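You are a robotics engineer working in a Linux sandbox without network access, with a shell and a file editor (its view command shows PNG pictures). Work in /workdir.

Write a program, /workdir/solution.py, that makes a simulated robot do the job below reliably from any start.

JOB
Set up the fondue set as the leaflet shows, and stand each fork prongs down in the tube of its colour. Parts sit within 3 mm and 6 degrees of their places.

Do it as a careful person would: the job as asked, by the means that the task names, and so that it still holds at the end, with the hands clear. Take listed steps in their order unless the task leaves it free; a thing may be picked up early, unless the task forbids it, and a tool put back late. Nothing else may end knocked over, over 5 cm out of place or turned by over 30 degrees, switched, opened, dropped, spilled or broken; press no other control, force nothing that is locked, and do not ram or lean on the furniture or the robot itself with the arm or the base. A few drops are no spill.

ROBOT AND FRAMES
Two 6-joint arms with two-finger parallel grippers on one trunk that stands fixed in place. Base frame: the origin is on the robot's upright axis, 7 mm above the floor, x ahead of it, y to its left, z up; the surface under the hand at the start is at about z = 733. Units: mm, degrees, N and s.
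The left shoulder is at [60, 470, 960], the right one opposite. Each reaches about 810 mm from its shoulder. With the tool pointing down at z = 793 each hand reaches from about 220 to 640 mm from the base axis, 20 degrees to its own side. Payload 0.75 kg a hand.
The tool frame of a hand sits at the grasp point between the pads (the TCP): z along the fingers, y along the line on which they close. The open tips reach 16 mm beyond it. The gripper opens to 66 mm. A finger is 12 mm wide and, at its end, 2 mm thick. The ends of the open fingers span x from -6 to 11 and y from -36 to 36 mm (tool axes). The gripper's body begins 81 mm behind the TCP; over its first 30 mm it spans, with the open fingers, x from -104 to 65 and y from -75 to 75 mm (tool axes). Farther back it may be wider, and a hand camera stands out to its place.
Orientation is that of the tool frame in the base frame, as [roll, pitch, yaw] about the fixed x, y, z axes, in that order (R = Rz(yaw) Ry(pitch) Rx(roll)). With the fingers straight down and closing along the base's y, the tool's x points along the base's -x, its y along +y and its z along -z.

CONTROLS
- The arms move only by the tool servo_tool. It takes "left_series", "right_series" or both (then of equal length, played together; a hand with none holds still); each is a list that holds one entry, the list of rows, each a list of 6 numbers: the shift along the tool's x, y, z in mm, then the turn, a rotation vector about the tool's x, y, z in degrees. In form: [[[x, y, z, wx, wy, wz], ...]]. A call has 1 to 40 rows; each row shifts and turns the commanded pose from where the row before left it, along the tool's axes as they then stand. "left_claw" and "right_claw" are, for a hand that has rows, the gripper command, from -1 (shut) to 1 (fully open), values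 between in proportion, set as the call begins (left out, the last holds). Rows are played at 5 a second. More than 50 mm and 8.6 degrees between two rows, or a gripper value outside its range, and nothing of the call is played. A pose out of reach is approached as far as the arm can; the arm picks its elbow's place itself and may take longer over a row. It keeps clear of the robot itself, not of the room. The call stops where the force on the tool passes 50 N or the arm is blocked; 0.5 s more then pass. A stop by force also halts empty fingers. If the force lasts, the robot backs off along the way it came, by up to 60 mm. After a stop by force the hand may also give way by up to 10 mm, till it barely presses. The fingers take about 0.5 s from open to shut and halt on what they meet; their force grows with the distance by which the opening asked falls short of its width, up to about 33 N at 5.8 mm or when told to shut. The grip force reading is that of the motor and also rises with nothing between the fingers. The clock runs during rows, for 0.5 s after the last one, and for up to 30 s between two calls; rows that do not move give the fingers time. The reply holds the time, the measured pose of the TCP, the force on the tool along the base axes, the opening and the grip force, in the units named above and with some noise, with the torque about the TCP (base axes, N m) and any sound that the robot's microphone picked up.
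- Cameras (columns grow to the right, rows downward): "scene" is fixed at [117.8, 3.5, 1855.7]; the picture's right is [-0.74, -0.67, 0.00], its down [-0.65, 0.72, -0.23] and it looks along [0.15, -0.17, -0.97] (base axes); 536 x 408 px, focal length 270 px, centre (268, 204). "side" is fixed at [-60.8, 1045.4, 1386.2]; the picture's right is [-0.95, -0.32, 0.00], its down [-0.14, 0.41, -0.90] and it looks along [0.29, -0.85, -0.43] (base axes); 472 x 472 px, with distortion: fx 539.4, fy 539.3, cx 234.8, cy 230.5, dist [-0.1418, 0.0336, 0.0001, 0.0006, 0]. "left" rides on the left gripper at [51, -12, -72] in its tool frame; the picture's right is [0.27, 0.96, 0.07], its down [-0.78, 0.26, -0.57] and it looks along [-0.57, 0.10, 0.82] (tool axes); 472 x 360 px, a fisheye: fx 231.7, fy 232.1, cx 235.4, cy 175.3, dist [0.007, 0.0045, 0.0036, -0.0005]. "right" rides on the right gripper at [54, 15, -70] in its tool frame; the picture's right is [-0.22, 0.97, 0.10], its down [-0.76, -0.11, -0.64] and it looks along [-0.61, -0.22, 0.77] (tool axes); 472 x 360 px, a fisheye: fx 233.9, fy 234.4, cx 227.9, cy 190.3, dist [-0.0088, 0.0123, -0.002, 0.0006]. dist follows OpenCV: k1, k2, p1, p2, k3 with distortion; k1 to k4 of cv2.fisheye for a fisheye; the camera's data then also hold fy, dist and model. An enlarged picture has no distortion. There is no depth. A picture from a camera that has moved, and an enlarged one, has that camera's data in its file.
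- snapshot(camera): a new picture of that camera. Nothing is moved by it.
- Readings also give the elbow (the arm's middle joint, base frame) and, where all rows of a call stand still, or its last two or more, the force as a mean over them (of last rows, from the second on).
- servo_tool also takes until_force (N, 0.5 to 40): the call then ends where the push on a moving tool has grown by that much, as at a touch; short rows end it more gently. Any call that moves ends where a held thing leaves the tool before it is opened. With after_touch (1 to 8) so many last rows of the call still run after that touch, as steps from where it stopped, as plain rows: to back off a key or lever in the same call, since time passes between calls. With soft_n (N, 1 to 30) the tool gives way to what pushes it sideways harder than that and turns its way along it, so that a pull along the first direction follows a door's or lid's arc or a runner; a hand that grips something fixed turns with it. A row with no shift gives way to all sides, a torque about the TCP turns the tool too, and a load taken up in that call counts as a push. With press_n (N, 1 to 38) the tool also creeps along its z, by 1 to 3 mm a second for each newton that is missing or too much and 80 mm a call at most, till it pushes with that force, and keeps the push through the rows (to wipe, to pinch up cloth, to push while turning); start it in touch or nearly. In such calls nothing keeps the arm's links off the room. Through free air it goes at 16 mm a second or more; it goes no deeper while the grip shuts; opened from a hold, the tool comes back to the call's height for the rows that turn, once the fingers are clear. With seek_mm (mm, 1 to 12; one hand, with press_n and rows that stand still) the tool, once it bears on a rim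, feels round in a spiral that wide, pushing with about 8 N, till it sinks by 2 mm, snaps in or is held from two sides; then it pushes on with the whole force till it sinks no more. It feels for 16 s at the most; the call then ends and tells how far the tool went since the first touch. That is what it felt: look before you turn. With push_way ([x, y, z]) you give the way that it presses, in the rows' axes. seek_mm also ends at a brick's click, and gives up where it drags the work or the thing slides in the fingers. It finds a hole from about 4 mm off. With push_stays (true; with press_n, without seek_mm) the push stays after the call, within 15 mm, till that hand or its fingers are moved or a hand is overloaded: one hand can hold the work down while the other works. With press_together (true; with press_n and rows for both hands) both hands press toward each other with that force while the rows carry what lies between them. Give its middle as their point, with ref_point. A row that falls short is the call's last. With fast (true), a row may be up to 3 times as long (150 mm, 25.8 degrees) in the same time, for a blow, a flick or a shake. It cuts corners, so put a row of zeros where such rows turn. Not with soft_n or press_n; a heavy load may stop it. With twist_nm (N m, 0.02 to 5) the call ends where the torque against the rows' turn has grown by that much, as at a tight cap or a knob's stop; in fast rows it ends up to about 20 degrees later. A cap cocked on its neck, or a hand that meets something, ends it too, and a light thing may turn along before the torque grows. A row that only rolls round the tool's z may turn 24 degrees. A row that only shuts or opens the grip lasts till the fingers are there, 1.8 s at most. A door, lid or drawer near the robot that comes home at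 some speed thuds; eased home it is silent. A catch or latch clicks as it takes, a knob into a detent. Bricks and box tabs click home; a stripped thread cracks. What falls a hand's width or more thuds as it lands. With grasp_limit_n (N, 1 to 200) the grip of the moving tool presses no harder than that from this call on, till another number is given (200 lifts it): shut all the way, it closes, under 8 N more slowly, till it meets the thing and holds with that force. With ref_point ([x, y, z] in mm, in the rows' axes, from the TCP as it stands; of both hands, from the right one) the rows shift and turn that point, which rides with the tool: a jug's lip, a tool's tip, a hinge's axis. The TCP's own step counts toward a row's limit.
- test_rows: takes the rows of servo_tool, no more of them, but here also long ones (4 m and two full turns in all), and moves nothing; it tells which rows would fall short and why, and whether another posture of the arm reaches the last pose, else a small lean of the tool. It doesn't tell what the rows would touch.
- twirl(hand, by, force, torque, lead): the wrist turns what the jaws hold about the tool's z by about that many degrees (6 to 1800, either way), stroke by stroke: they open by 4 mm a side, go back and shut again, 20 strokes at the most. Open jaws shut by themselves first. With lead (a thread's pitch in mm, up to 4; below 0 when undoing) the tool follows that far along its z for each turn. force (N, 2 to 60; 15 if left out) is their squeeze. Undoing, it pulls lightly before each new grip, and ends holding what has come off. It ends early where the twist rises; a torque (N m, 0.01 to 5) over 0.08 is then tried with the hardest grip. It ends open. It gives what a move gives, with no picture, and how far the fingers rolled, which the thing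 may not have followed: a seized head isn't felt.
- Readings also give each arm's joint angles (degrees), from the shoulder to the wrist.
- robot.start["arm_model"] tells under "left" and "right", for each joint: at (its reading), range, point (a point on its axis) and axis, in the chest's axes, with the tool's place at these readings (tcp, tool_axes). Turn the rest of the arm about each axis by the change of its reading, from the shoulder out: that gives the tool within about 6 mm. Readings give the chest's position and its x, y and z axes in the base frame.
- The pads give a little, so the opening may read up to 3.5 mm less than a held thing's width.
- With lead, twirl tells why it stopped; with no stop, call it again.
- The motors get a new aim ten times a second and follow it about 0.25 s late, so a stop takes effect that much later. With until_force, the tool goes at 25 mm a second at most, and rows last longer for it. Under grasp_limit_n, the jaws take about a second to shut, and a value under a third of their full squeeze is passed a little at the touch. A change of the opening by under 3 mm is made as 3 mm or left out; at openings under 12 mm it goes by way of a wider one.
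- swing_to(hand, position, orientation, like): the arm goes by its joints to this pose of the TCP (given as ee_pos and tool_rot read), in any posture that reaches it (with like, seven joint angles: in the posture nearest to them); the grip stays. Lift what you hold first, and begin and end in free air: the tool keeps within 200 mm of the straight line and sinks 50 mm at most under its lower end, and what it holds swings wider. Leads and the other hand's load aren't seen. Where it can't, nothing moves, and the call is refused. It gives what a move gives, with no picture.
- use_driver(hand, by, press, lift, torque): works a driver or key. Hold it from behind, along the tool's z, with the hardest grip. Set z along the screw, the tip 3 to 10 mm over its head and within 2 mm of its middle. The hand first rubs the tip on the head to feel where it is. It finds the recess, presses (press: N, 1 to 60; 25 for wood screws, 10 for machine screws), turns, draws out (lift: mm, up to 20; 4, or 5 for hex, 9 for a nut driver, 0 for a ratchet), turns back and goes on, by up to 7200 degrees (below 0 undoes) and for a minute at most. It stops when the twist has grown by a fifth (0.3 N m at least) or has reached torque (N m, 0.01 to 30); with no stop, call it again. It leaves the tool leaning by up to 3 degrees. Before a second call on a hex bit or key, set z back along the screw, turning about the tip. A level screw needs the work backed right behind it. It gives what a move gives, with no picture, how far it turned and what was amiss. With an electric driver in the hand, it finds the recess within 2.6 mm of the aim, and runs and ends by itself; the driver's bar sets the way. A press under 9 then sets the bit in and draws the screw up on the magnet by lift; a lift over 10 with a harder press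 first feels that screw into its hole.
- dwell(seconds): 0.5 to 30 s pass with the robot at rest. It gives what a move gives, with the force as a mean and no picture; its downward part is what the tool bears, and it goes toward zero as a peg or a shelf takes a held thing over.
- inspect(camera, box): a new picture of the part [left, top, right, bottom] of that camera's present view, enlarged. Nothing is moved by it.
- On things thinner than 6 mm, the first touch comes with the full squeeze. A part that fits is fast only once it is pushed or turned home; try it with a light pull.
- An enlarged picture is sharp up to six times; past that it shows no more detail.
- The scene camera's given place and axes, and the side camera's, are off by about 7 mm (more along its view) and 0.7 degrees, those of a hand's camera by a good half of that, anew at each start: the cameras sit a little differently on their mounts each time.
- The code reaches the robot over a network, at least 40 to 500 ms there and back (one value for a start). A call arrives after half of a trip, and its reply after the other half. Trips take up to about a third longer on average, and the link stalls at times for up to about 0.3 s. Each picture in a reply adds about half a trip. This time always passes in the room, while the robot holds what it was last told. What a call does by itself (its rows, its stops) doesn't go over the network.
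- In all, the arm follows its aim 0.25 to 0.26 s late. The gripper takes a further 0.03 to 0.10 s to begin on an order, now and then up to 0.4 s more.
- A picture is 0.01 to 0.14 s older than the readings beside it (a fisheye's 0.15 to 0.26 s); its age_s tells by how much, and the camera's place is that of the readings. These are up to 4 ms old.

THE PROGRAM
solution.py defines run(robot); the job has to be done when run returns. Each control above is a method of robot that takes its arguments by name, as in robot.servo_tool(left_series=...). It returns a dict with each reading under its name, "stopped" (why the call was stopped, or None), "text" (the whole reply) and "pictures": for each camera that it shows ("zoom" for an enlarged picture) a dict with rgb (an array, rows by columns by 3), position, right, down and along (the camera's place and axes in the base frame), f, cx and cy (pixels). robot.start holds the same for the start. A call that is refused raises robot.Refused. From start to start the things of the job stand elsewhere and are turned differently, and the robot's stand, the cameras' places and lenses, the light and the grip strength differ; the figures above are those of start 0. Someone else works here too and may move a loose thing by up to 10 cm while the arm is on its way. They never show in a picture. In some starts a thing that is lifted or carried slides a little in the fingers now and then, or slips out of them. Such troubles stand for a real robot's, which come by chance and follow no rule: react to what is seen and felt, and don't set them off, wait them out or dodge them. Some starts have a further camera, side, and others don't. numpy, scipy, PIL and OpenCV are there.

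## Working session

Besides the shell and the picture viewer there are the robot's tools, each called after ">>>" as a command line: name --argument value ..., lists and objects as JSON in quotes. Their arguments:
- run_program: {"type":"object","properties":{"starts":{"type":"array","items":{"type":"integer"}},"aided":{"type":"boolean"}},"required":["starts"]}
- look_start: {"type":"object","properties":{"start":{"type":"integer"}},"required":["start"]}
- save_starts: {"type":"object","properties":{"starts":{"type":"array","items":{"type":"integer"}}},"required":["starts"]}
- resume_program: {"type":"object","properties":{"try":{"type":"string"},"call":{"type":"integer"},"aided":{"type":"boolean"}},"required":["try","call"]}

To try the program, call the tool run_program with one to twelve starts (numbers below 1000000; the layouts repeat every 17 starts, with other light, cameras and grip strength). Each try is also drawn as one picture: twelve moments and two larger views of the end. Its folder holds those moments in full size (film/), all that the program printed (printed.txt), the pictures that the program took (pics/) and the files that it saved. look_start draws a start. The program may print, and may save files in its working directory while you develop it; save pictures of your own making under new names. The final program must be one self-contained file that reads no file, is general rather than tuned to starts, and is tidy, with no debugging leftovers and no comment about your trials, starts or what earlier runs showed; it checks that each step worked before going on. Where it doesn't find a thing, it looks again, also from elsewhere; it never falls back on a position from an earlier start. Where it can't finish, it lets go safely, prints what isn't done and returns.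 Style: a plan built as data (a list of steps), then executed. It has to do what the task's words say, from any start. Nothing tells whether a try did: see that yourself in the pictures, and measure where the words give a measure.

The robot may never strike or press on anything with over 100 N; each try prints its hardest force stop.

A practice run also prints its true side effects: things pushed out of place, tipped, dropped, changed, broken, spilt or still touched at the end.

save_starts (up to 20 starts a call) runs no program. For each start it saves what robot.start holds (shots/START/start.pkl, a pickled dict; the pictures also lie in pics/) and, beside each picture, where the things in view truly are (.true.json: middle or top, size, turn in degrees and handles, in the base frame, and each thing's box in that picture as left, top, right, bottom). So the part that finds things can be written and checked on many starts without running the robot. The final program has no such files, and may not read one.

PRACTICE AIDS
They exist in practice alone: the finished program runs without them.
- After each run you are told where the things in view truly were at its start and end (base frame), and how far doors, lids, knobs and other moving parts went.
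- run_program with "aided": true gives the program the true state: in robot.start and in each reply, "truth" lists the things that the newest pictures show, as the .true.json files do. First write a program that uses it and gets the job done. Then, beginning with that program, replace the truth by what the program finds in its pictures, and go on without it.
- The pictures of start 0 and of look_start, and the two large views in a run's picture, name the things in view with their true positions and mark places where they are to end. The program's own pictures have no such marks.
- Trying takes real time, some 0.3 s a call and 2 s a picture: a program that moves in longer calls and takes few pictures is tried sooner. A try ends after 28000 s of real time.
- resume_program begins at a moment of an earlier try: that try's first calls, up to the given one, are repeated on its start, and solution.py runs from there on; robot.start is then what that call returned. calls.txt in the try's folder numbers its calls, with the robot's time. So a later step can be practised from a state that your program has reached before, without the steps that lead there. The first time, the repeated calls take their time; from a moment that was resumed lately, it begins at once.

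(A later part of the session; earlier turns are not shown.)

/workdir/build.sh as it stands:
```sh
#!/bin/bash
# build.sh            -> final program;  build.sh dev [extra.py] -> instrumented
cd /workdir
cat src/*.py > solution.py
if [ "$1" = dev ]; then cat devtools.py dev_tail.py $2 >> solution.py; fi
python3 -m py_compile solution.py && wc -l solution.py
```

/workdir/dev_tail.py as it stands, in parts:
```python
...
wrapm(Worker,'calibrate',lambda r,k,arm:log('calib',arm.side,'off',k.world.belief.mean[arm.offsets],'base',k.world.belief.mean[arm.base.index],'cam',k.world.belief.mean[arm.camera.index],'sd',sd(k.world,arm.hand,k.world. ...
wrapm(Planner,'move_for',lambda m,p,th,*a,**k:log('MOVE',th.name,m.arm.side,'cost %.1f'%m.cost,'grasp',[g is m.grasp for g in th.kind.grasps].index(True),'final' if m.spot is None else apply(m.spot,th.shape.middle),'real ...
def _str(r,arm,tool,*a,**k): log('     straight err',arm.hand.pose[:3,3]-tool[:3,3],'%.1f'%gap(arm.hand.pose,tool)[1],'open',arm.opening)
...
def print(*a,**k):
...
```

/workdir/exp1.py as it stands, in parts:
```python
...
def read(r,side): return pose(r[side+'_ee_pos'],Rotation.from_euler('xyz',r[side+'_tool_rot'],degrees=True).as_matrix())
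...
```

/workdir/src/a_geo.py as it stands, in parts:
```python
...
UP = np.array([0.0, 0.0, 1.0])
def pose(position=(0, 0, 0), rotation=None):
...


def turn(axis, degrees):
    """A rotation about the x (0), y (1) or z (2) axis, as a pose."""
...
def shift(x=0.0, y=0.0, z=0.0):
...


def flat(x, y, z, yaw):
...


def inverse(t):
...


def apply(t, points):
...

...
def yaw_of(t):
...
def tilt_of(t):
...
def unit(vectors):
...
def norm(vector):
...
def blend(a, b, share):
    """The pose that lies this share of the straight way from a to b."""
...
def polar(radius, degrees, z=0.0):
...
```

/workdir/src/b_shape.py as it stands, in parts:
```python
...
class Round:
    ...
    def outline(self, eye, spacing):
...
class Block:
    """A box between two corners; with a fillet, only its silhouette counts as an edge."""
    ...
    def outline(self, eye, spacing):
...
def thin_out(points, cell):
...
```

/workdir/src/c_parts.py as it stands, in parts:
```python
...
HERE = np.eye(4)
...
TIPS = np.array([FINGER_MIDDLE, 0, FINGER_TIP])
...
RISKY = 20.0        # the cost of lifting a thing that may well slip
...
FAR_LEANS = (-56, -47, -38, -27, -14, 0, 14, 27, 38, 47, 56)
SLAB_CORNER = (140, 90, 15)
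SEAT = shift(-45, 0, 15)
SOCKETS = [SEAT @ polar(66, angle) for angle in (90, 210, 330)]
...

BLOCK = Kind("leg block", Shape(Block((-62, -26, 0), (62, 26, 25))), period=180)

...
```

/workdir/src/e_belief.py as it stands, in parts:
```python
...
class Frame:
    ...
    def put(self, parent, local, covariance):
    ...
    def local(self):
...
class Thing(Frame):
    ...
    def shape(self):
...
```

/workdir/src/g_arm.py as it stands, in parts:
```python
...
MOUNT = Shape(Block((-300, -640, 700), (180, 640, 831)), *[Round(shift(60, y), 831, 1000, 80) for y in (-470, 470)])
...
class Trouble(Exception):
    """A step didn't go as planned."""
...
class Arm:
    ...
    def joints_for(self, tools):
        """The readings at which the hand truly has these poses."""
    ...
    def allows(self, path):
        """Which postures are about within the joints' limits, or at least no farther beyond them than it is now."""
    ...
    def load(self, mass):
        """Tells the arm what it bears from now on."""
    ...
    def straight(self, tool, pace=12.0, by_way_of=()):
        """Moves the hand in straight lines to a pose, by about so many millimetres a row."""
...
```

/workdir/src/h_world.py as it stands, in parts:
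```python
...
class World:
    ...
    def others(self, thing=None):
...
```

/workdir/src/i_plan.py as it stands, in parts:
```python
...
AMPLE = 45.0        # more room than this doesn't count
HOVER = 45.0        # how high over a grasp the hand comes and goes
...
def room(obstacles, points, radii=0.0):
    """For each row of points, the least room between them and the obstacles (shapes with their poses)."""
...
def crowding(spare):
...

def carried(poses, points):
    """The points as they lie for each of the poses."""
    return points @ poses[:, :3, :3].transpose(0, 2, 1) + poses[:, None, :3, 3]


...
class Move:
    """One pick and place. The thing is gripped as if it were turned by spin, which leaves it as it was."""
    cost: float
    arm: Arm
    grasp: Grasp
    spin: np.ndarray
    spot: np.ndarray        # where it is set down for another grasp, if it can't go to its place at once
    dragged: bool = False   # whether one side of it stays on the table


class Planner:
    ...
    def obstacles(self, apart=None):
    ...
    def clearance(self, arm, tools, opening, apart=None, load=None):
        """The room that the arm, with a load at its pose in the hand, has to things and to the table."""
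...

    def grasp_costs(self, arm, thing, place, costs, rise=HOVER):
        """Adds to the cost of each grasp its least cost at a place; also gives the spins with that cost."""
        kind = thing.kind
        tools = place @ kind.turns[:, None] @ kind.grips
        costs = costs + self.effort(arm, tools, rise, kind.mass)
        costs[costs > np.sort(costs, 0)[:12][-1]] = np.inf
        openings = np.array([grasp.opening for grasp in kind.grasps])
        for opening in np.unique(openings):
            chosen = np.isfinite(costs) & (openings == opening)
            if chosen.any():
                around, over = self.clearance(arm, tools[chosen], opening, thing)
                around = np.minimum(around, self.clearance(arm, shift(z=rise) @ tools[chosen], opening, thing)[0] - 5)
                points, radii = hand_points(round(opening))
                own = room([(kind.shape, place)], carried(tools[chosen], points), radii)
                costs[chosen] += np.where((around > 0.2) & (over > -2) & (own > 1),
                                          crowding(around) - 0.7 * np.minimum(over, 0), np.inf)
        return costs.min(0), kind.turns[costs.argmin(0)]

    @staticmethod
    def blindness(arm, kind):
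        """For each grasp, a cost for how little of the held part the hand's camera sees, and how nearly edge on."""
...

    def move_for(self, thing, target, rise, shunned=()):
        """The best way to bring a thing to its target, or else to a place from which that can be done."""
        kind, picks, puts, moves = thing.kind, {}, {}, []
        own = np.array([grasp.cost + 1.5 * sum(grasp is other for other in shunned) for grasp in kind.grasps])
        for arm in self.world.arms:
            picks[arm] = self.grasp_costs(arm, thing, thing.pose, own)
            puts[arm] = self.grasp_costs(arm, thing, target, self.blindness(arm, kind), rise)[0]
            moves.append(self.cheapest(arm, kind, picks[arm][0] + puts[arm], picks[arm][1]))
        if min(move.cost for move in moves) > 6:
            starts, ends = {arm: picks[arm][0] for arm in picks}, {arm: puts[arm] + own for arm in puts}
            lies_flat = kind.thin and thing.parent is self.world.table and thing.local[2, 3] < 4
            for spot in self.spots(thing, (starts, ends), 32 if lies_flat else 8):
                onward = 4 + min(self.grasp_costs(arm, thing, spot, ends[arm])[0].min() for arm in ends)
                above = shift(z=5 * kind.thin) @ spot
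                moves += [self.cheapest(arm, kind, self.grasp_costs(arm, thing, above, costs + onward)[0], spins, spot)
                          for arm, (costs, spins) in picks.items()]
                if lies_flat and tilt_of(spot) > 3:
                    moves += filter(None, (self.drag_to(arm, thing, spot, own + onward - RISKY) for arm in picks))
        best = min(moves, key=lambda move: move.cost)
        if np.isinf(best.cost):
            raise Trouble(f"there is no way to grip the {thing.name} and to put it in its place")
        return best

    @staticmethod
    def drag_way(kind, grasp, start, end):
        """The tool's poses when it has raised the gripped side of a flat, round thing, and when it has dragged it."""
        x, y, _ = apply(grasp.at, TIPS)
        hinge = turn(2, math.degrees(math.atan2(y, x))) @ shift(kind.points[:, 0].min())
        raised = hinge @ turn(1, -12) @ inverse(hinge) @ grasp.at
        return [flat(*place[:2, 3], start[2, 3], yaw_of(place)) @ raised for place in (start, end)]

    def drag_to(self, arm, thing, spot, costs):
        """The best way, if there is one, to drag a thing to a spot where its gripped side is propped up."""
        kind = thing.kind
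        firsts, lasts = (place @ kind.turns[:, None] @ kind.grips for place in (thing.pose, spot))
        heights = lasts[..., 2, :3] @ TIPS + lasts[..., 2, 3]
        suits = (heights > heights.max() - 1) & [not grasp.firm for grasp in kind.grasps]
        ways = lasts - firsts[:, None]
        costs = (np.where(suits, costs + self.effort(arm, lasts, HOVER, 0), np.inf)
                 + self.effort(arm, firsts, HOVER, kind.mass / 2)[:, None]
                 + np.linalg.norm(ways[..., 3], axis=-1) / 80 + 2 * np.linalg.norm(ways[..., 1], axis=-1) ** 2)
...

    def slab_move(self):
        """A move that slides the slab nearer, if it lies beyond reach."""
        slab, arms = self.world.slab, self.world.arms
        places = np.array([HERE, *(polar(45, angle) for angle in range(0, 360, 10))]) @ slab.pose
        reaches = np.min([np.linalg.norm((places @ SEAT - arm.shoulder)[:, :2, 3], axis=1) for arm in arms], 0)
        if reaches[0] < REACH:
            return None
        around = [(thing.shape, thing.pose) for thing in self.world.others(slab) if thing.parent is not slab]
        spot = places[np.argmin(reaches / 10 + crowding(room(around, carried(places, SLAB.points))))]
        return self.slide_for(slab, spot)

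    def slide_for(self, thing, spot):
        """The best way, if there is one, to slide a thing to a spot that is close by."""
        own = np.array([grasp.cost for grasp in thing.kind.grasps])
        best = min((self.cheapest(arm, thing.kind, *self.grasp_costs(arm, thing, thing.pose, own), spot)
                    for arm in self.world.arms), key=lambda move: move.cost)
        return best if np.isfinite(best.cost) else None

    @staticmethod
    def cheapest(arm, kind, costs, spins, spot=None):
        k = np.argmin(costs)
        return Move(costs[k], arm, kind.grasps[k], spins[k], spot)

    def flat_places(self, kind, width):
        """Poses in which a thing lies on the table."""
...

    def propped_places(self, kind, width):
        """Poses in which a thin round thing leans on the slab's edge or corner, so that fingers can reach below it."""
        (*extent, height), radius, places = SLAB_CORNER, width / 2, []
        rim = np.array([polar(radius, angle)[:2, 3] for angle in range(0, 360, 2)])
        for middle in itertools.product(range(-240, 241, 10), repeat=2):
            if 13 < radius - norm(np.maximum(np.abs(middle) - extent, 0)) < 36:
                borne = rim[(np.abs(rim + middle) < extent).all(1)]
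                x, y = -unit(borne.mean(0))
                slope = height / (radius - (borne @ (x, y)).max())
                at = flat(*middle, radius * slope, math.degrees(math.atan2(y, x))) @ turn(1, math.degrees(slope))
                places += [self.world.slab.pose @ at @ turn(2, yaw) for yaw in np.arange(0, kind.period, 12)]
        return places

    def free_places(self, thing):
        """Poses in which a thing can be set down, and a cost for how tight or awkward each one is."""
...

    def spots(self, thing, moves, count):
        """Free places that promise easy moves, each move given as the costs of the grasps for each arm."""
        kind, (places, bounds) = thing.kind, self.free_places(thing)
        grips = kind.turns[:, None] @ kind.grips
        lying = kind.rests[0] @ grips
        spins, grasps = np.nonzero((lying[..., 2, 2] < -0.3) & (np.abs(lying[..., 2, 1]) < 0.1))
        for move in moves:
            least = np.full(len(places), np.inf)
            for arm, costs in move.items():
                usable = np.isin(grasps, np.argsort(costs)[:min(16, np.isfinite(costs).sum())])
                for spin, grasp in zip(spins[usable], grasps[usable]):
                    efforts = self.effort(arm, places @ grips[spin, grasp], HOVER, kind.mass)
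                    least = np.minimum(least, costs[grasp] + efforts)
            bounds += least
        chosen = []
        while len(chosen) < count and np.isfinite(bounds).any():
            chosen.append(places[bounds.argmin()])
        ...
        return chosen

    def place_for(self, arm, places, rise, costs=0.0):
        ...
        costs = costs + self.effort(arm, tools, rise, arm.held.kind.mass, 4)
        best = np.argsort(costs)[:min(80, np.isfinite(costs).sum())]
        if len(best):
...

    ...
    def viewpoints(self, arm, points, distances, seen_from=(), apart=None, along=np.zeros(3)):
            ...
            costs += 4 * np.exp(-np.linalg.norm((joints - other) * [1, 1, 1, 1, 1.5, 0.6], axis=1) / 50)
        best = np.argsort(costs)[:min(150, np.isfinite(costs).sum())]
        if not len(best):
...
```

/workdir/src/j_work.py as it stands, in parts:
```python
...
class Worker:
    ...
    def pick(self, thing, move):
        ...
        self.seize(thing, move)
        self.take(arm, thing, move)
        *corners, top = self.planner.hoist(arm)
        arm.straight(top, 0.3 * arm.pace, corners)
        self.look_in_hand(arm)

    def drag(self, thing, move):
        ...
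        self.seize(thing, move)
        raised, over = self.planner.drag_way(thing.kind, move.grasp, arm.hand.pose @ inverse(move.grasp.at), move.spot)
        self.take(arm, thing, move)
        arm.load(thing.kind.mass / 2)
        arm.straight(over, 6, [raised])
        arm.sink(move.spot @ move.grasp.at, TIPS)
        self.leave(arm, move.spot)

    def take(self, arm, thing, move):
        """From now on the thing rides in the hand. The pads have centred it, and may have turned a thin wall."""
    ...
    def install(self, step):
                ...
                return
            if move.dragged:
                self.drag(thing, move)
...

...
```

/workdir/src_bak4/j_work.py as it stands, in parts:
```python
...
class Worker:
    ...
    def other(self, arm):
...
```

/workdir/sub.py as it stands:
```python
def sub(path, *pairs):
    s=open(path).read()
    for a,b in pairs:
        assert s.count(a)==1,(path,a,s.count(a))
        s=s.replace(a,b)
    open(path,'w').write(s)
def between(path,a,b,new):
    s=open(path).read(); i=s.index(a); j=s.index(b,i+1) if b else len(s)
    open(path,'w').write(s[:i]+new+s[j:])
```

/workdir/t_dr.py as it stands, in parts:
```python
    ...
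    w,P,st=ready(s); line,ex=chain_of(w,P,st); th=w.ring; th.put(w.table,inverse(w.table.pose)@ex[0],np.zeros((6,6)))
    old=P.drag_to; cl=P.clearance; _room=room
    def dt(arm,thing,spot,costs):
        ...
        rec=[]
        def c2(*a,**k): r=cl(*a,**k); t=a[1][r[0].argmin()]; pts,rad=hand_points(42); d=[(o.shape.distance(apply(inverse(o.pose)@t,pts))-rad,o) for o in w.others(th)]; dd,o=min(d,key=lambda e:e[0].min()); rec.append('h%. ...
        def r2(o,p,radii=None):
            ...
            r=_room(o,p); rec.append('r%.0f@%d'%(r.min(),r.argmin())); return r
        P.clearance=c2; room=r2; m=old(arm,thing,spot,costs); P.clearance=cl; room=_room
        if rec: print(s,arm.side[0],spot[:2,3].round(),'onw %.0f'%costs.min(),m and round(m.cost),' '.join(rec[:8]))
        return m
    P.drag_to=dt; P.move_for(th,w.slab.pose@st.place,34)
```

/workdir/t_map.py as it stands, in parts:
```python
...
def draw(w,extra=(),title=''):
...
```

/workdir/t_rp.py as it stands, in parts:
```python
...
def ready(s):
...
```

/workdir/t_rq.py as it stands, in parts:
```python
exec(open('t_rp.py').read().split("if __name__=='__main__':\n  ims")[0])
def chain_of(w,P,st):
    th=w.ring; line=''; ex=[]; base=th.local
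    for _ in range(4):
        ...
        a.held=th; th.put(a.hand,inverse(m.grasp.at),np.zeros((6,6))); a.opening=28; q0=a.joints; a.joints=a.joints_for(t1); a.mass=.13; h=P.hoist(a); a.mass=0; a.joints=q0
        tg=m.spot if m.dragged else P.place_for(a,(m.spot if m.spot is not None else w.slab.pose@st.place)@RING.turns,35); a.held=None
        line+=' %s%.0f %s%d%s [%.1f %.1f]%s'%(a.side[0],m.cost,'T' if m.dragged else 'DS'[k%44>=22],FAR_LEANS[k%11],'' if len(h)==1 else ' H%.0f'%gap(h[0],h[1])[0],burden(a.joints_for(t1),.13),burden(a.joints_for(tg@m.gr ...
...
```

```bash
cd /workdir && python3 - <<'P'
from sub import sub,between
sub('src/i_plan.py',('''    dragged: bool = False   # whether one side of it stays on the table
''','''    track: tuple = ()       # the places that it passes, if it is dragged there
'''),
('''    def grasp_costs(self, arm, thing, place, costs, rise=HOVER):
        """Adds to the cost of each grasp its least cost at a place; also gives the spins with that cost."""
''','''    def grasp_costs(self, arm, thing, place, costs, rise=HOVER):
        """Adds to the cost of each grasp its cost at a place, in one row for each spin."""
'''),
('''        return costs.min(0), kind.turns[costs.argmin(0)]
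''','''        return costs
'''),
('''    def cheapest(arm, kind, costs, spins, spot=None):
        k = np.argmin(costs)
        return Move(costs[k], arm, kind.grasps[k], spins[k], spot)
''','''    def cheapest(arm, kind, costs, spot=None):
        spin, k = np.unravel_index(costs.argmin(), costs.shape)
        return Move(costs[spin, k], arm, kind.grasps[k], kind.turns[spin], spot)
'''),
('''self.cheapest(arm, thing.kind, *self.grasp_costs(''','''self.cheapest(arm, thing.kind, self.grasp_costs('''))
s=open('src/i_plan.py').read()
a=s.index('    def move_for('); b=s.index('    def slab_move(')
s=s[:a]+'''    def move_for(self, thing, target, rise, shunned=()):
        """The best way to bring a thing to its target, or else to a place from which that can be done."""
        kind, picks, puts, moves = thing.kind, {}, {}, []
        own = np.array([grasp.cost + 1.5 * sum(grasp is other for other in shunned) for grasp in kind.grasps])
        for arm in self.world.arms:
            picks[arm] = self.grasp_costs(arm, thing, thing.pose, own)
            puts[arm] = self.grasp_costs(arm, thing, target, self.blindness(arm, kind), rise).min(0)
            moves.append(self.cheapest(arm, kind, picks[arm] + puts[arm]))
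        if min(move.cost for move in moves) > 6:
            starts, ends = {arm: picks[arm].min(0) for arm in picks}, {arm: puts[arm] + own for arm in puts}
            lies_flat = kind.thin and thing.parent is self.world.table and thing.local[2, 3] < 4
            for spot in self.spots(thing, (starts, ends), 32 if lies_flat else 8):
                onward = 4 + min(self.grasp_costs(arm, thing, spot, ends[arm]).min() for arm in ends)
                for arm, costs in picks.items():
                    usable = np.where(np.isfinite(starts[arm]), onward, np.inf)
                    downs = self.grasp_costs(arm, thing, shift(z=5 * kind.thin) @ spot, usable)
                    moves.append(self.cheapest(arm, kind, costs + downs.min(0), spot))
                    if lies_flat and tilt_of(spot) > 3:
                        moves += itertools.islice(self.drags(arm, thing, spot, costs[:, None] + downs - RISKY), 1)
        best = min(moves, key=lambda move: move.cost)
        if np.isinf(best.cost):
            raise Trouble(f"there is no way to grip the {thing.name} and to put it in its place")
        return best

    @staticmethod
    def raised(kind, grasp):
        """A grasp of a flat, round thing, turned about the far edge until the near one is well off the table."""
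        x, y, _ = apply(grasp.at, TIPS)
        hinge = turn(2, math.degrees(math.atan2(y, x))) @ shift(kind.points[:, 0].min())
        return hinge @ turn(1, -16) @ inverse(hinge) @ grasp.at

    def drags(self, arm, thing, spot, costs):
        """The ways, best first, to drag a raised thing to where it is propped up; costs are for each pair of spins."""
        kind = thing.kind
        firsts, lasts = (place @ kind.turns[:, None] @ kind.grips for place in (thing.pose, spot))
        ways, heights = lasts - firsts[:, None], lasts[..., 2, :3] @ TIPS + lasts[..., 2, 3]
        costs = costs + np.linalg.norm(ways[..., 3], axis=-1) / 80 + 2 * np.linalg.norm(ways[..., 1], axis=-1) ** 2
        costs[:, (heights < spot[2, 3] + 1) | [grasp.firm for grasp in kind.grasps]] = np.inf
        for index, bow in itertools.product(np.argsort(costs, None)[:min(8, np.isfinite(costs).sum())], (0, 60)):
            first, last, k = np.unravel_index(index, costs.shape)
            grasp, start, place = kind.grasps[k], thing.pose @ kind.turns[first], spot @ kind.turns[last]
            end = flat(*place[:2, 3], start[2, 3], yaw_of(place))
            away = unit(((start + end) / 2 - self.world.slab.pose)[:2, 3])
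            track = (shift(*bow * away) @ blend(start, end, 0.5), end)
            corners = np.array([start, *track]) @ self.raised(kind, grasp)
            tools = np.array([blend(a, b, share) for a, b in zip(corners, corners[1:]) for share in np.r_[1:9] / 8])
            spare = min(self.clearance(arm, tools, grasp.width, thing)[0].min(),
                        room(self.obstacles(thing), carried(tools @ inverse(grasp.at), kind.points[::4])).min())
            if spare > 2 and arm.allows(arm.joints_for(tools)).all():
                yield Move(costs[first, last, k] + crowding(spare), arm, grasp, kind.turns[first], place, track)

'''+s[b:]
open('src/i_plan.py','w').write(s)
sub('src/j_work.py',('''        raised, over = self.planner.drag_way(thing.kind, move.grasp, arm.hand.pose @ inverse(move.grasp.at), move.spot)
        self.take(arm, thing, move)
        arm.load(thing.kind.mass / 2)
        arm.straight(over, 6, [raised])
''','''        self.take(arm, thing, move)
        arm.load(thing.kind.mass / 2)
        *corners, end = np.array([thing.pose, *move.track]) @ self.planner.raised(thing.kind, move.grasp)
        arm.straight(end, 7, corners)
'''),('if move.dragged:','if move.track:'))
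P
sed -i 's/m.dragged/m.track/g' t_rq.py
(OMP_NUM_THREADS=1 python3 t_rq.py /tmp/m1.png 0 1 2 3 4 5 6 8 9 11 13 12 15 16 > /tmp/a.txt 2>&1 &  OMP_NUM_THREADS=1 python3 t_rq.py /tmp/m2.png 7 10 14 > /tmp/b.txt 2>&1; wait); cat /tmp/a.txt /tmp/b.txt
```

```text
0  l5 D0 [0.0 0.2] >P r1 D0 [0.0 0.0] t6
1  l7 D-27 [0.0 0.1] >P r2 D27 [0.0 1.1] t3
2  l7 D0 [0.0 0.0] >P r3 D-38 [0.0 0.4] t3
3  l6 D-14 [0.0 0.0] >P r2 D38 [0.0 0.3] t3
4  l8 D27 [0.3 0.0] >P r1 D-27 [0.4 0.0] t4
5  l6 D0 [0.1 0.0] >P r1 D27 [0.2 0.0] t4
6  l8 D-38 H15 [1.8 1.4] t2
8  l8 D0 [0.0 0.0] >P r4 D-38 [0.0 1.5] t3
9  l8 D38 H15 [1.4 0.1] >P r1 D-14 [0.0 0.0] t4
11  l23 D-14 [0.0 0.1] >P r18 D-38 H15 [1.6 13.6] t4
13  l28 D-38 H30 [3.8 10.8] >P r4 D-38 [0.0 1.4] t2
12  l9 D-14 [0.0 0.1] >P r4 D-38 [0.0 2.3] t2
15  l12 D38 [0.0 4.8] t2
16  l15 D38 H15 [1.9 4.3] >P r2 D27 [0.0 0.2] t3
7  l51 D38 H40 [7.0 1.5] >F r20 T0 H15 [1.0 0.4] >P r9 D-38 [0.0 6.4] t9
10  l38 D-38 H15 [2.5 0.0] >F r13 T0 [0.0 0.0] >P r4 D-38 [0.0 1.2] t8
14  l39 D-14 [0.0 0.3] >F r31 S0 [0.0 0.0] >P r6 D-38 [0.0 3.7] t11
```

```bash
cd /workdir && python3 - <<'P'
from sub import sub
s=open('t_dr.py').read().replace('P.drag_to','P.drags').replace('m=old(arm,thing,spot,costs);','m=next(old(arm,thing,spot,costs),None);').replace('        return m','        return [m] if m else []').replace("'h%.0f@%d %s %s z%s'%(r[0].min(),r[0].argmin(),o.name,pts[dd.argmin()].round(),a[1][0][:3,2])","'h%.0f@%d%s'%(r[0].min(),r[0].argmin(),o.name[:4])").replace('rec[:8]','rec[:12]')
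open('t_dr.py','w').write(s)
P
python3 t_dr.py 14 | cut -c1-200
```

```text
14 r [ 550. -206.] onw 36 None h-8@9slab r-7@1 h-6@10slab r-8@7 h-7@9slab r-5@2 h-7@12slab r-9@7 h-4@8slab r-7@6 h8@0slab r-7@8
14 r [ 520. -212.] onw 12 None h-8@9slab r-5@3 h-6@12slab r-6@10 h-8@11slab r-1@8 h-5@10slab r-3@7 h-8@9slab r-1@4 h3@13slab r-10@9
14 r [ 530. -210.] onw 17 None h-6@9slab r-7@6 h12@11slab r-7@9 h-1@9slab r-7@6 h9@0slab r-7@8 h-2@9slab r-7@6 h23@4slab r-7@8
14 r [ 510. -214.] onw 13 None h-8@11slab r-5@2 h6@14slab r-12@8 h5@9slab r-7@3 h18@15slab r-5@8 h-4@10slab r-5@3 h14@14slab r-12@8
14 r [ 559. -204.] onw 38 None h-7@8slab r-7@3 h11@10slab r-7@5 h-8@8slab r-7@3 h11@11slab r-7@5 h-8@9slab r-1@3 h-6@11slab r-7@8
14 r [ 540. -208.] onw 11 None h-4@9slab r-7@2 h24@8slab r-5@7 h-2@9slab r-7@2 h23@8slab r-5@7 h1@4slab r-6@2 h33@2slab r-5@7
```

```bash
cd /workdir && python3 - <<'P'
from sub import sub
sub('src/i_plan.py',('''        for index, bow in itertools.product(np.argsort(costs, None)[:min(8, np.isfinite(costs).sum())], (0, 60)):
''','''        for bow, index in itertools.product((0, 60, -60, 130, -130), cheapest_few(costs, 6)):
'''),
('''            away = unit(((start + end) / 2 - self.world.slab.pose)[:2, 3])
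            track = (shift(*bow * away) @ blend(start, end, 0.5), end)
''','''            track = (shift(*bow * unit(np.cross((end - start)[:3, 3], UP))) @ blend(start, end, 0.5), end)
'''),
('''            spare = min(self.clearance(arm, tools, grasp.width, thing)[0].min(),
                        room(self.obstacles(thing), carried(tools @ inverse(grasp.at), kind.points[::4])).min())
            if spare > 2 and arm.allows(arm.joints_for(tools)).all():
                yield Move(costs[first, last, k] + crowding(spare), arm, grasp, kind.turns[first], place, track)
''','''            if (arm.allows(arm.joints_for(tools)).all()
                    and room(self.obstacles(thing), carried(tools @ inverse(grasp.at), kind.points[::4])).min() > 3
                    and self.clearance(arm, tools, grasp.width, thing)[0].min() > 3):
                yield Move(costs[first, last, k] + abs(bow) / 60, arm, grasp, kind.turns[first], place, track)
'''),
('''def carried(poses, points):''','''def cheapest_few(costs, count):
    """The flat indices of the lowest costs, as far as these are finite."""
    return np.argsort(costs, None)[:min(count, np.isfinite(costs).sum())]


def carried(poses, points):'''),
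('np.argsort(costs)[:min(16, np.isfinite(costs).sum())]','cheapest_few(costs, 16)'),
('np.argsort(costs)[:min(80, np.isfinite(costs).sum())]','cheapest_few(costs, 80)'),
('np.argsort(costs)[:min(150, np.isfinite(costs).sum())]','cheapest_few(costs, 150)'))
P
cat > t_df.py <<'P'
exec(open('t_rq.py').read().split("if __name__=='__main__':\n  ims=[]\n  for s in map(int,sys.argv[2")[0])
ims=[]; rng=np.random.default_rng(1)
for s in map(int,sys.argv[2:]):
    w,P,st=ready(s); th=w.ring; pl,c=P.free_places(th); pl=pl[[tilt_of(p)<1 for p in pl]]; pl=pl[pl[:,1,3]>-230]
    if not len(pl): continue
    th.put(w.table,inverse(w.table.pose)@pl[rng.integers(len(pl))],np.zeros((6,6))); t0=time.time(); line,ex=chain_of(w,P,st)
    print(s,th.pose[:2,3],line,'t%.0f'%(time.time()-t0),flush=True); ims.append(draw(w,ex,str(s)))
while len(ims)%2: ims.append(ims[0]*0)
cv2.imwrite(sys.argv[1],np.vstack([np.hstack(ims[i:i+2]) for i in range(0,len(ims),2)]))
P
(OMP_NUM_THREADS=1 python3 t_df.py /tmp/m1.png 0 1 2 3 4 5 6 8 9 11 13 12 15 16 > /tmp/a.txt 2>&1 &  OMP_NUM_THREADS=1 python3 t_rq.py /tmp/m2.png 7 10 14 > /tmp/b.txt 2>&1; wait); cat /tmp/a.txt /tmp/b.txt
```

```text
0 [279.9 -14.3]  r8 T0 [0.0 0.0] >P r1 D0 [0.0 0.0] t14
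1 [346.2 -36.8]  r10 T-14 [0.0 0.0] >P r2 D27 [0.0 1.1] t9
2 [ 380.  -213.4]  r9 T0 [0.0 0.0] >P r3 D38 [0.0 0.3] t8
3 [584.9  96.7]  l21 T-27 H30 [3.8 0.2] >P r3 D-38 [0.0 0.5] t4
4 [ 315.6 -198.5]  r8 T0 [0.0 0.0] >P r1 D-14 [0.0 0.0] t11
5 [277.6  46.3]  l8 T0 [0.0 0.0] >P r2 D-27 [0.0 0.1] t8
6 [363.4 -29.1]  r14 T-14 [0.0 0.0] >P l7 D-38 H15 [1.2 1.2] t9
8 [592.9 227.4]  l29 T-14 [0.2 4.2] >P l10 D-14 H15 [1.1 0.0] >P r4 D-38 [0.0 1.5] t7
9 [292.8 -68.9]  r7 T0 [0.0 0.0] >P r1 D-14 [0.0 0.0] t14
11 [ 328.8 -149.2]  r21 T0 [0.0 0.0] >P r13 D38 [0.0 9.9] t6
13 [413.8  17.9]  r17 T-14 [0.5 0.0] >P r4 D-38 [0.0 1.4] t6
12 [356.5 -73.9]  r12 T0 [0.0 0.0] >P r4 D-38 [0.0 1.5] t6
15 [353.2  48.7]  l15 T0 [0.0 0.1] >P l8 D-38 [0.0 5.8] t8
16 [366.8  -8.4]  r11 T0 [0.0 0.0] >P r2 D27 [0.0 0.2] t9
7  l51 D38 H40 [7.0 1.5] >F r20 T0 H15 [1.0 0.4] >P r9 D-38 [0.0 6.4] t7
10  l38 D-38 H15 [2.5 0.0] >F r13 T0 [0.0 0.0] >P r4 D-38 [0.0 1.2] t7
14  l39 D-14 [0.0 0.3] >F r31 S0 [0.0 0.0] >P r6 D-38 [0.0 3.7] t9
```

```bash
cd /workdir && sed -i 's/rec\[:12\]/rec[:44]/' t_dr.py && python3 t_dr.py 14 | cut -c1-300
```

```text
14 r [ 550. -206.] onw 36 None r-7@1 r-5@2 r-7@6 r-7@6 r-5@3 r-7@2 r-7@2 r-12@7 r-7@8 r-7@8 r-12@7 r-5@4 r-7@1 r-5@1 r-7@5 r-7@5 r-5@2 r-7@1 r-12@5 r-12@8 r-3@10 r-3@10 r-12@8 r-4@4 r-7@9 r-7@9 r-7@6 r-7@1
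14 r [ 520. -212.] onw 12 None r-5@3 r-1@8 r-1@4 r-7@4 r-7@4 r-10@8 r-3@8 r-12@9 r-7@6 r-7@6 r-5@2 r-7@4 r-7@4 r-7@3 r-7@3 r-12@10 r-12@8 r-12@9 r-4@10 r-4@10 r-7@9 r-7@6 r-7@4
14 r [ 530. -210.] onw 17 None r-7@6 r-7@6 r-7@6 r-3@3 r-1@3 r-1@3 r-7@8 r-7@8 r-7@8 r-7@7 r-6@7 r-6@7 r-7@5 r-7@5 r-7@5 r-7@3 r-4@5 r-4@5 r-2@10 r-2@10 r-1@10 r-12@6 r-12@7 r-12@7 r-7@8 r-7@8 r-7@7 r-7@7
14 r [ 510. -214.] onw 13 None r-5@2 r-7@3 r-5@3 r-7@3 r-1@5 r-7@7 r-12@7 r-5@6 r-12@7 r-5@6 r-9@7 r-7@9 r-5@1 r-7@1 r-5@2 r-7@1 r-4@5 r-7@5 r-12@8 r-8@4 r-12@8 r-8@4 r-12@11 r-6@11 r-7@6 r-7@1 r-7@6 r-7@1 r-7@7 r-7@8
14 r [ 559. -204.] onw 38 None r-7@3 r-7@3 r-1@3 r-7@7 r-7@3 r-7@5 r-7@5 r-10@7 r-7@8 r-7@5 r-7@3 r-7@3 r-7@6 r-7@6 r-7@3 r-5@4 r-5@4 r-12@8 r-5@10 r-5@4 r-8@10
14 r [ 540. -208.] onw 11 None r-7@2 r-7@2 r-6@2 r-5@3 r-6@2 r-7@3 r-6@3 r-6@3 r-6@3 r-12@6 r-6@3 r-7@4 r-7@1 r-7@1 r-6@1 r-5@2 r-6@1 r-7@2 r-2@4 r-2@4 r-3@4 r-12@7 r-3@4 r-2@4 r-7@1 r-7@1 r-6@1 r-7@5 r-6@1
```

```bash
cd /workdir && python3 - <<'P'
from sub import sub
sub('src/c_parts.py',('SLAB_CORNER = (140, 90, 15)\n','SLAB_CORNER, BLOCK_CORNER = (140, 90, 15), (62, 26, 25)\n'),('Block((-62, -26, 0), (62, 26, 25))','Block((-62, -26, 0), BLOCK_CORNER)'))
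s=open('src/i_plan.py').read()
a=s.index('    def propped_places('); b=s.index('    def spots(')
s=s[:a]+'''    @staticmethod
    def propped_places(kind, width, prop, corner):
        """Poses in which a thin round thing leans on a block's edge or corner, so that fingers can reach below it."""
        (*extent, height), radius, places = corner, width / 2, []
        rim = np.array([polar(radius, angle)[:2, 3] for angle in range(0, 360, 2)])
        for middle in itertools.product(range(-240, 241, 10), repeat=2):
            if 13 < radius - norm(np.maximum(np.abs(middle) - extent, 0)) < 36:
                borne = rim[(np.abs(rim + middle) < extent).all(1)]
                x, y = -unit(borne.mean(0))
                slope = height / (radius - (borne @ (x, y)).max())
                at = flat(*middle, radius * slope, math.degrees(math.atan2(y, x))) @ turn(1, math.degrees(slope))
                places += [prop.pose @ at @ turn(2, yaw) for yaw in np.arange(0, kind.period, 12)]
        return places

    def free_places(self, thing):
        """Poses in which a thing can be set down, and a cost for how tight or awkward each one is."""
        world, kind, corners, found = self.world, thing.kind, self.ground[:, 0], []
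        width, points = np.ptp(apply(kind.rests[0], kind.points)[:, :2], axis=0).min(), thin_out(kind.points, 15)
        inward = unit(np.diff(corners, axis=0, append=corners[:1])[:, ::-1] * [-1, 1])
        choices = [(self.flat_places(kind, width), None, RISKY * kind.thin)]
        choices += [(self.propped_places(kind, width, prop, corner), prop, cost)
                    for prop, corner, cost in ((world.slab, SLAB_CORNER, 0), (world.block, BLOCK_CORNER, 6))
                    if kind.thin and prop.located]
        for choice, prop, cost in choices:
            beside = [(other.shape, other.pose) for other in world.others(thing) if other is not prop] + [(MOUNT, HERE)]
            for places in np.array_split(np.reshape(choice, (-1, 4, 4)), len(choice) // 500 + 1):
                outlines = carried(places, points)
                overhang = ((corners * inward).sum(1) - outlines[..., :2] @ inward.T).max((1, 2), initial=0)
                space = room(beside, outlines)
                if prop:
                    space = np.minimum(space, room([(prop.shape, prop.pose)], outlines + 20 * UP))
                costs = cost + 2 * (1 - space / AMPLE) ** 2 + (overhang / 35) ** 2
                keep = (space > 12) & (overhang < 0.3 * width + 4)
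                found.append((places[keep], costs[keep]))
        return [np.concatenate(column) for column in zip(*found)]

'''+s[b:]
open('src/i_plan.py','w').write(s)
P
(OMP_NUM_THREADS=1 python3 t_df.py /tmp/m1.png 0 1 2 3 4 5 6 8 9 11 13 12 15 16 > /tmp/a.txt 2>&1 &  OMP_NUM_THREADS=1 python3 t_rq.py /tmp/m2.png 7 10 14 11 > /tmp/b.txt 2>&1; wait); cat /tmp/a.txt /tmp/b.txt
```

```text
0 [279.9 -14.3]  r8 T0 [0.0 0.0] >P r1 D0 [0.0 0.0] t17
1 [346.2 -36.8]  r10 T-14 [0.0 0.0] >P r2 D27 [0.0 1.1] t10
2 [ 380.  -213.4]  r9 T0 [0.0 0.0] >P r1 D38 [0.0 0.3] t9
3 [584.9  96.7]  l21 T-27 H30 [3.8 0.2] >P r3 D-38 [0.0 0.5] t4
4 [ 315.6 -198.5]  r8 T0 [0.0 0.0] >P r1 D-14 [0.0 0.0] t14
5 [277.6  46.3]  l9 T0 [0.0 0.3] >P r2 D-14 [0.1 1.0] t11
6 [363.4 -29.1]  r13 T-14 [0.0 0.0] >P l4 D-38 [0.0 1.2] t8
8 [592.9 227.4]  l29 T-14 [0.2 4.2] >P l9 D14 H15 [0.8 0.0] >P r4 D-38 [0.0 1.5] t10
9 [292.8 -68.9]  r7 T0 [0.0 0.0] >P r1 D-14 [0.0 0.0] t16
11 [ 328.8 -149.2]  r20 T0 [0.0 0.0] >P r13 D38 [0.0 9.9] t9
13 [413.8  17.9]  r13 T-14 [0.5 0.0] >P r4 D-38 [0.0 1.4] t9
12 [356.5 -73.9]  r12 T0 [0.0 0.2] >P r4 D-38 [0.0 1.5] t7
15 [353.2  48.7]  l15 T0 [0.0 0.0] >P l8 D-38 [0.0 5.8] t10
16 [366.8  -8.4]  r10 T0 [0.0 0.0] >P r3 D-27 [0.6 1.0] t12
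7  l51 D38 H40 [7.0 1.5] >F r16 T0 [0.0 0.0] >P r7 D38 [0.0 5.0] t10
10  l21 D38 H15 [1.9 8.1] >P r4 D-38 [0.1 1.2] t2
14  l22 D-38 [0.0 10.0] >P r5 D38 [0.0 3.0] t3
11  l22 D-14 [0.0 0.2] >P r17 D-38 [0.7 13.6] t4
```

View /tmp/m2.png

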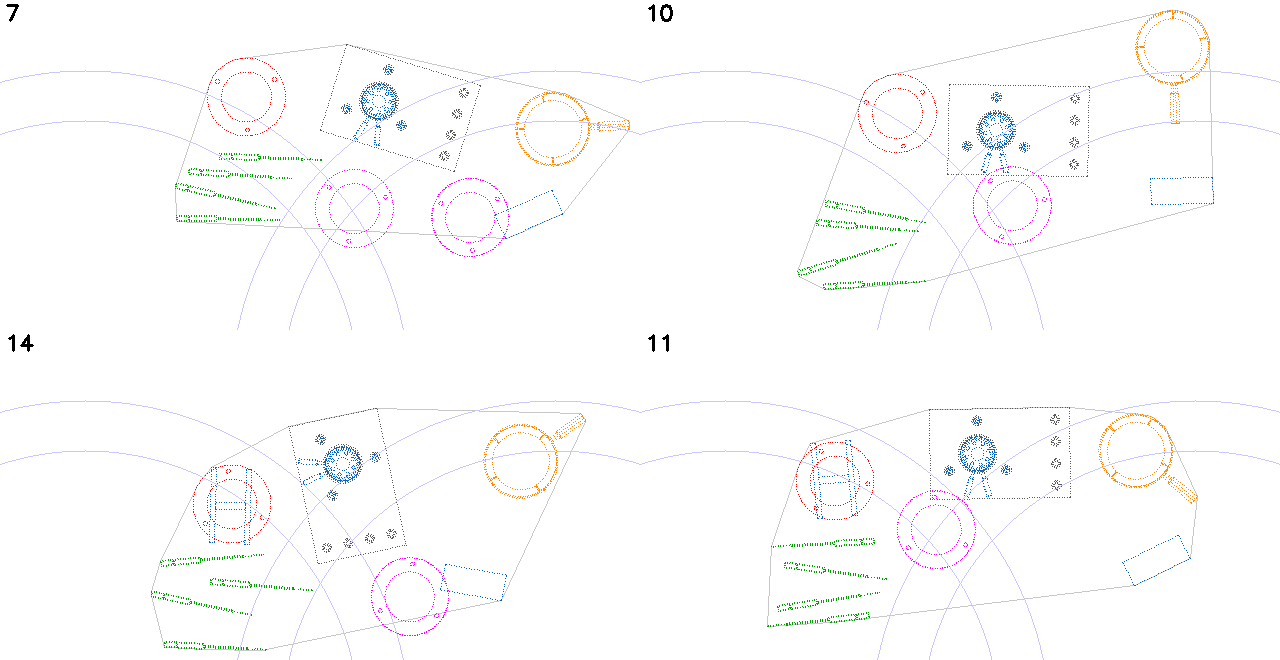

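```bash
cd /workdir && python3 - <<'P'
from sub import sub
sub('src/i_plan.py',('room([(prop.shape, prop.pose)], outlines + 20 * UP)','room(self.obstacles(thing), outlines + 20 * UP)'),
('''        (*extent, height), radius, places = corner, width / 2, []
        rim = np.array([polar(radius, angle)[:2, 3] for angle in range(0, 360, 2)])
''','''        (*extent, height), radius, outline, places = corner, width / 2, kind.points[:, :2], []
'''),('borne = rim[(np.abs(rim + middle) < extent).all(1)]','borne = outline[(np.abs(outline + middle) < extent).all(1)]'))
sub('dev_tail.py',("'final' if m.spot is None else apply(m.spot,th.shape.middle),","'final' if m.spot is None else apply(m.spot,th.shape.middle),'DRAG'*bool(m.track),"))
P
echo "wrapm(Planner,'hoist',lambda h,p,arm:len(h)>1 and log('HOIST',h[1][:3,3]-h[0][:3,3],'burden %.1f'%burden(arm.joints,arm.mass)))" >> dev_tail.py
(OMP_NUM_THREADS=1 python3 t_rq.py /tmp/m1.png 0 1 2 3 4 5 6 8 9 11 13 12 15 16 > /tmp/a.txt 2>&1 &  OMP_NUM_THREADS=1 python3 t_rq.py /tmp/m2.png 7 10 14 > /tmp/b.txt 2>&1; wait); cat /tmp/a.txt /tmp/b.txt
printf '_mp=make_plan\ndef make_plan(w,t): return _mp(w,t)[:8]\n' > x_8.py; ./build.sh dev x_8.py
```

```text
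0  l5 D0 [0.0 0.2] >P r1 D0 [0.0 0.0] t6
1  l7 D-27 [0.0 0.2] >P r2 D27 [0.0 1.1] t3
2  l7 D0 [0.0 0.0] >P r3 D-38 [0.0 0.4] t3
3  l6 D0 [0.0 0.1] >P r2 D38 [0.0 0.3] t3
4  l8 D27 [0.3 0.0] >P r1 D-27 [0.4 0.0] t4
5  l6 D0 [0.1 0.0] >P r1 D27 [0.1 0.0] t4
6  l8 D-38 H15 [1.8 1.4] t2
8  l8 D0 [0.0 0.0] >P r4 D-38 [0.0 1.5] t3
9  l8 D38 H15 [1.4 0.1] >P r1 D-14 [0.0 0.0] t4
11  l23 D-14 [0.0 0.1] >P r18 D-38 H15 [1.4 13.6] t4
13  l28 D-38 H30 [3.8 10.8] >P r4 D-38 [0.0 1.4] t2
12  l10 D-14 [0.0 1.5] >P r4 D-38 [0.0 2.0] t2
15  l12 D38 [0.0 4.8] t2
16  l15 D38 H15 [1.9 4.3] >P r2 D27 [0.0 0.2] t4
7  l51 D38 H40 [7.0 1.5] >F r15 T0 [0.0 0.0] >P r7 D38 [0.0 5.0] t10
10  l38 D-38 H15 [2.5 0.0] >F r12 T0 [0.0 0.0] >P r3 D38 [0.0 1.9] t10
14  l22 D-38 [0.0 10.0] >P r5 D38 [0.0 3.0] t3
2585 solution.py
```

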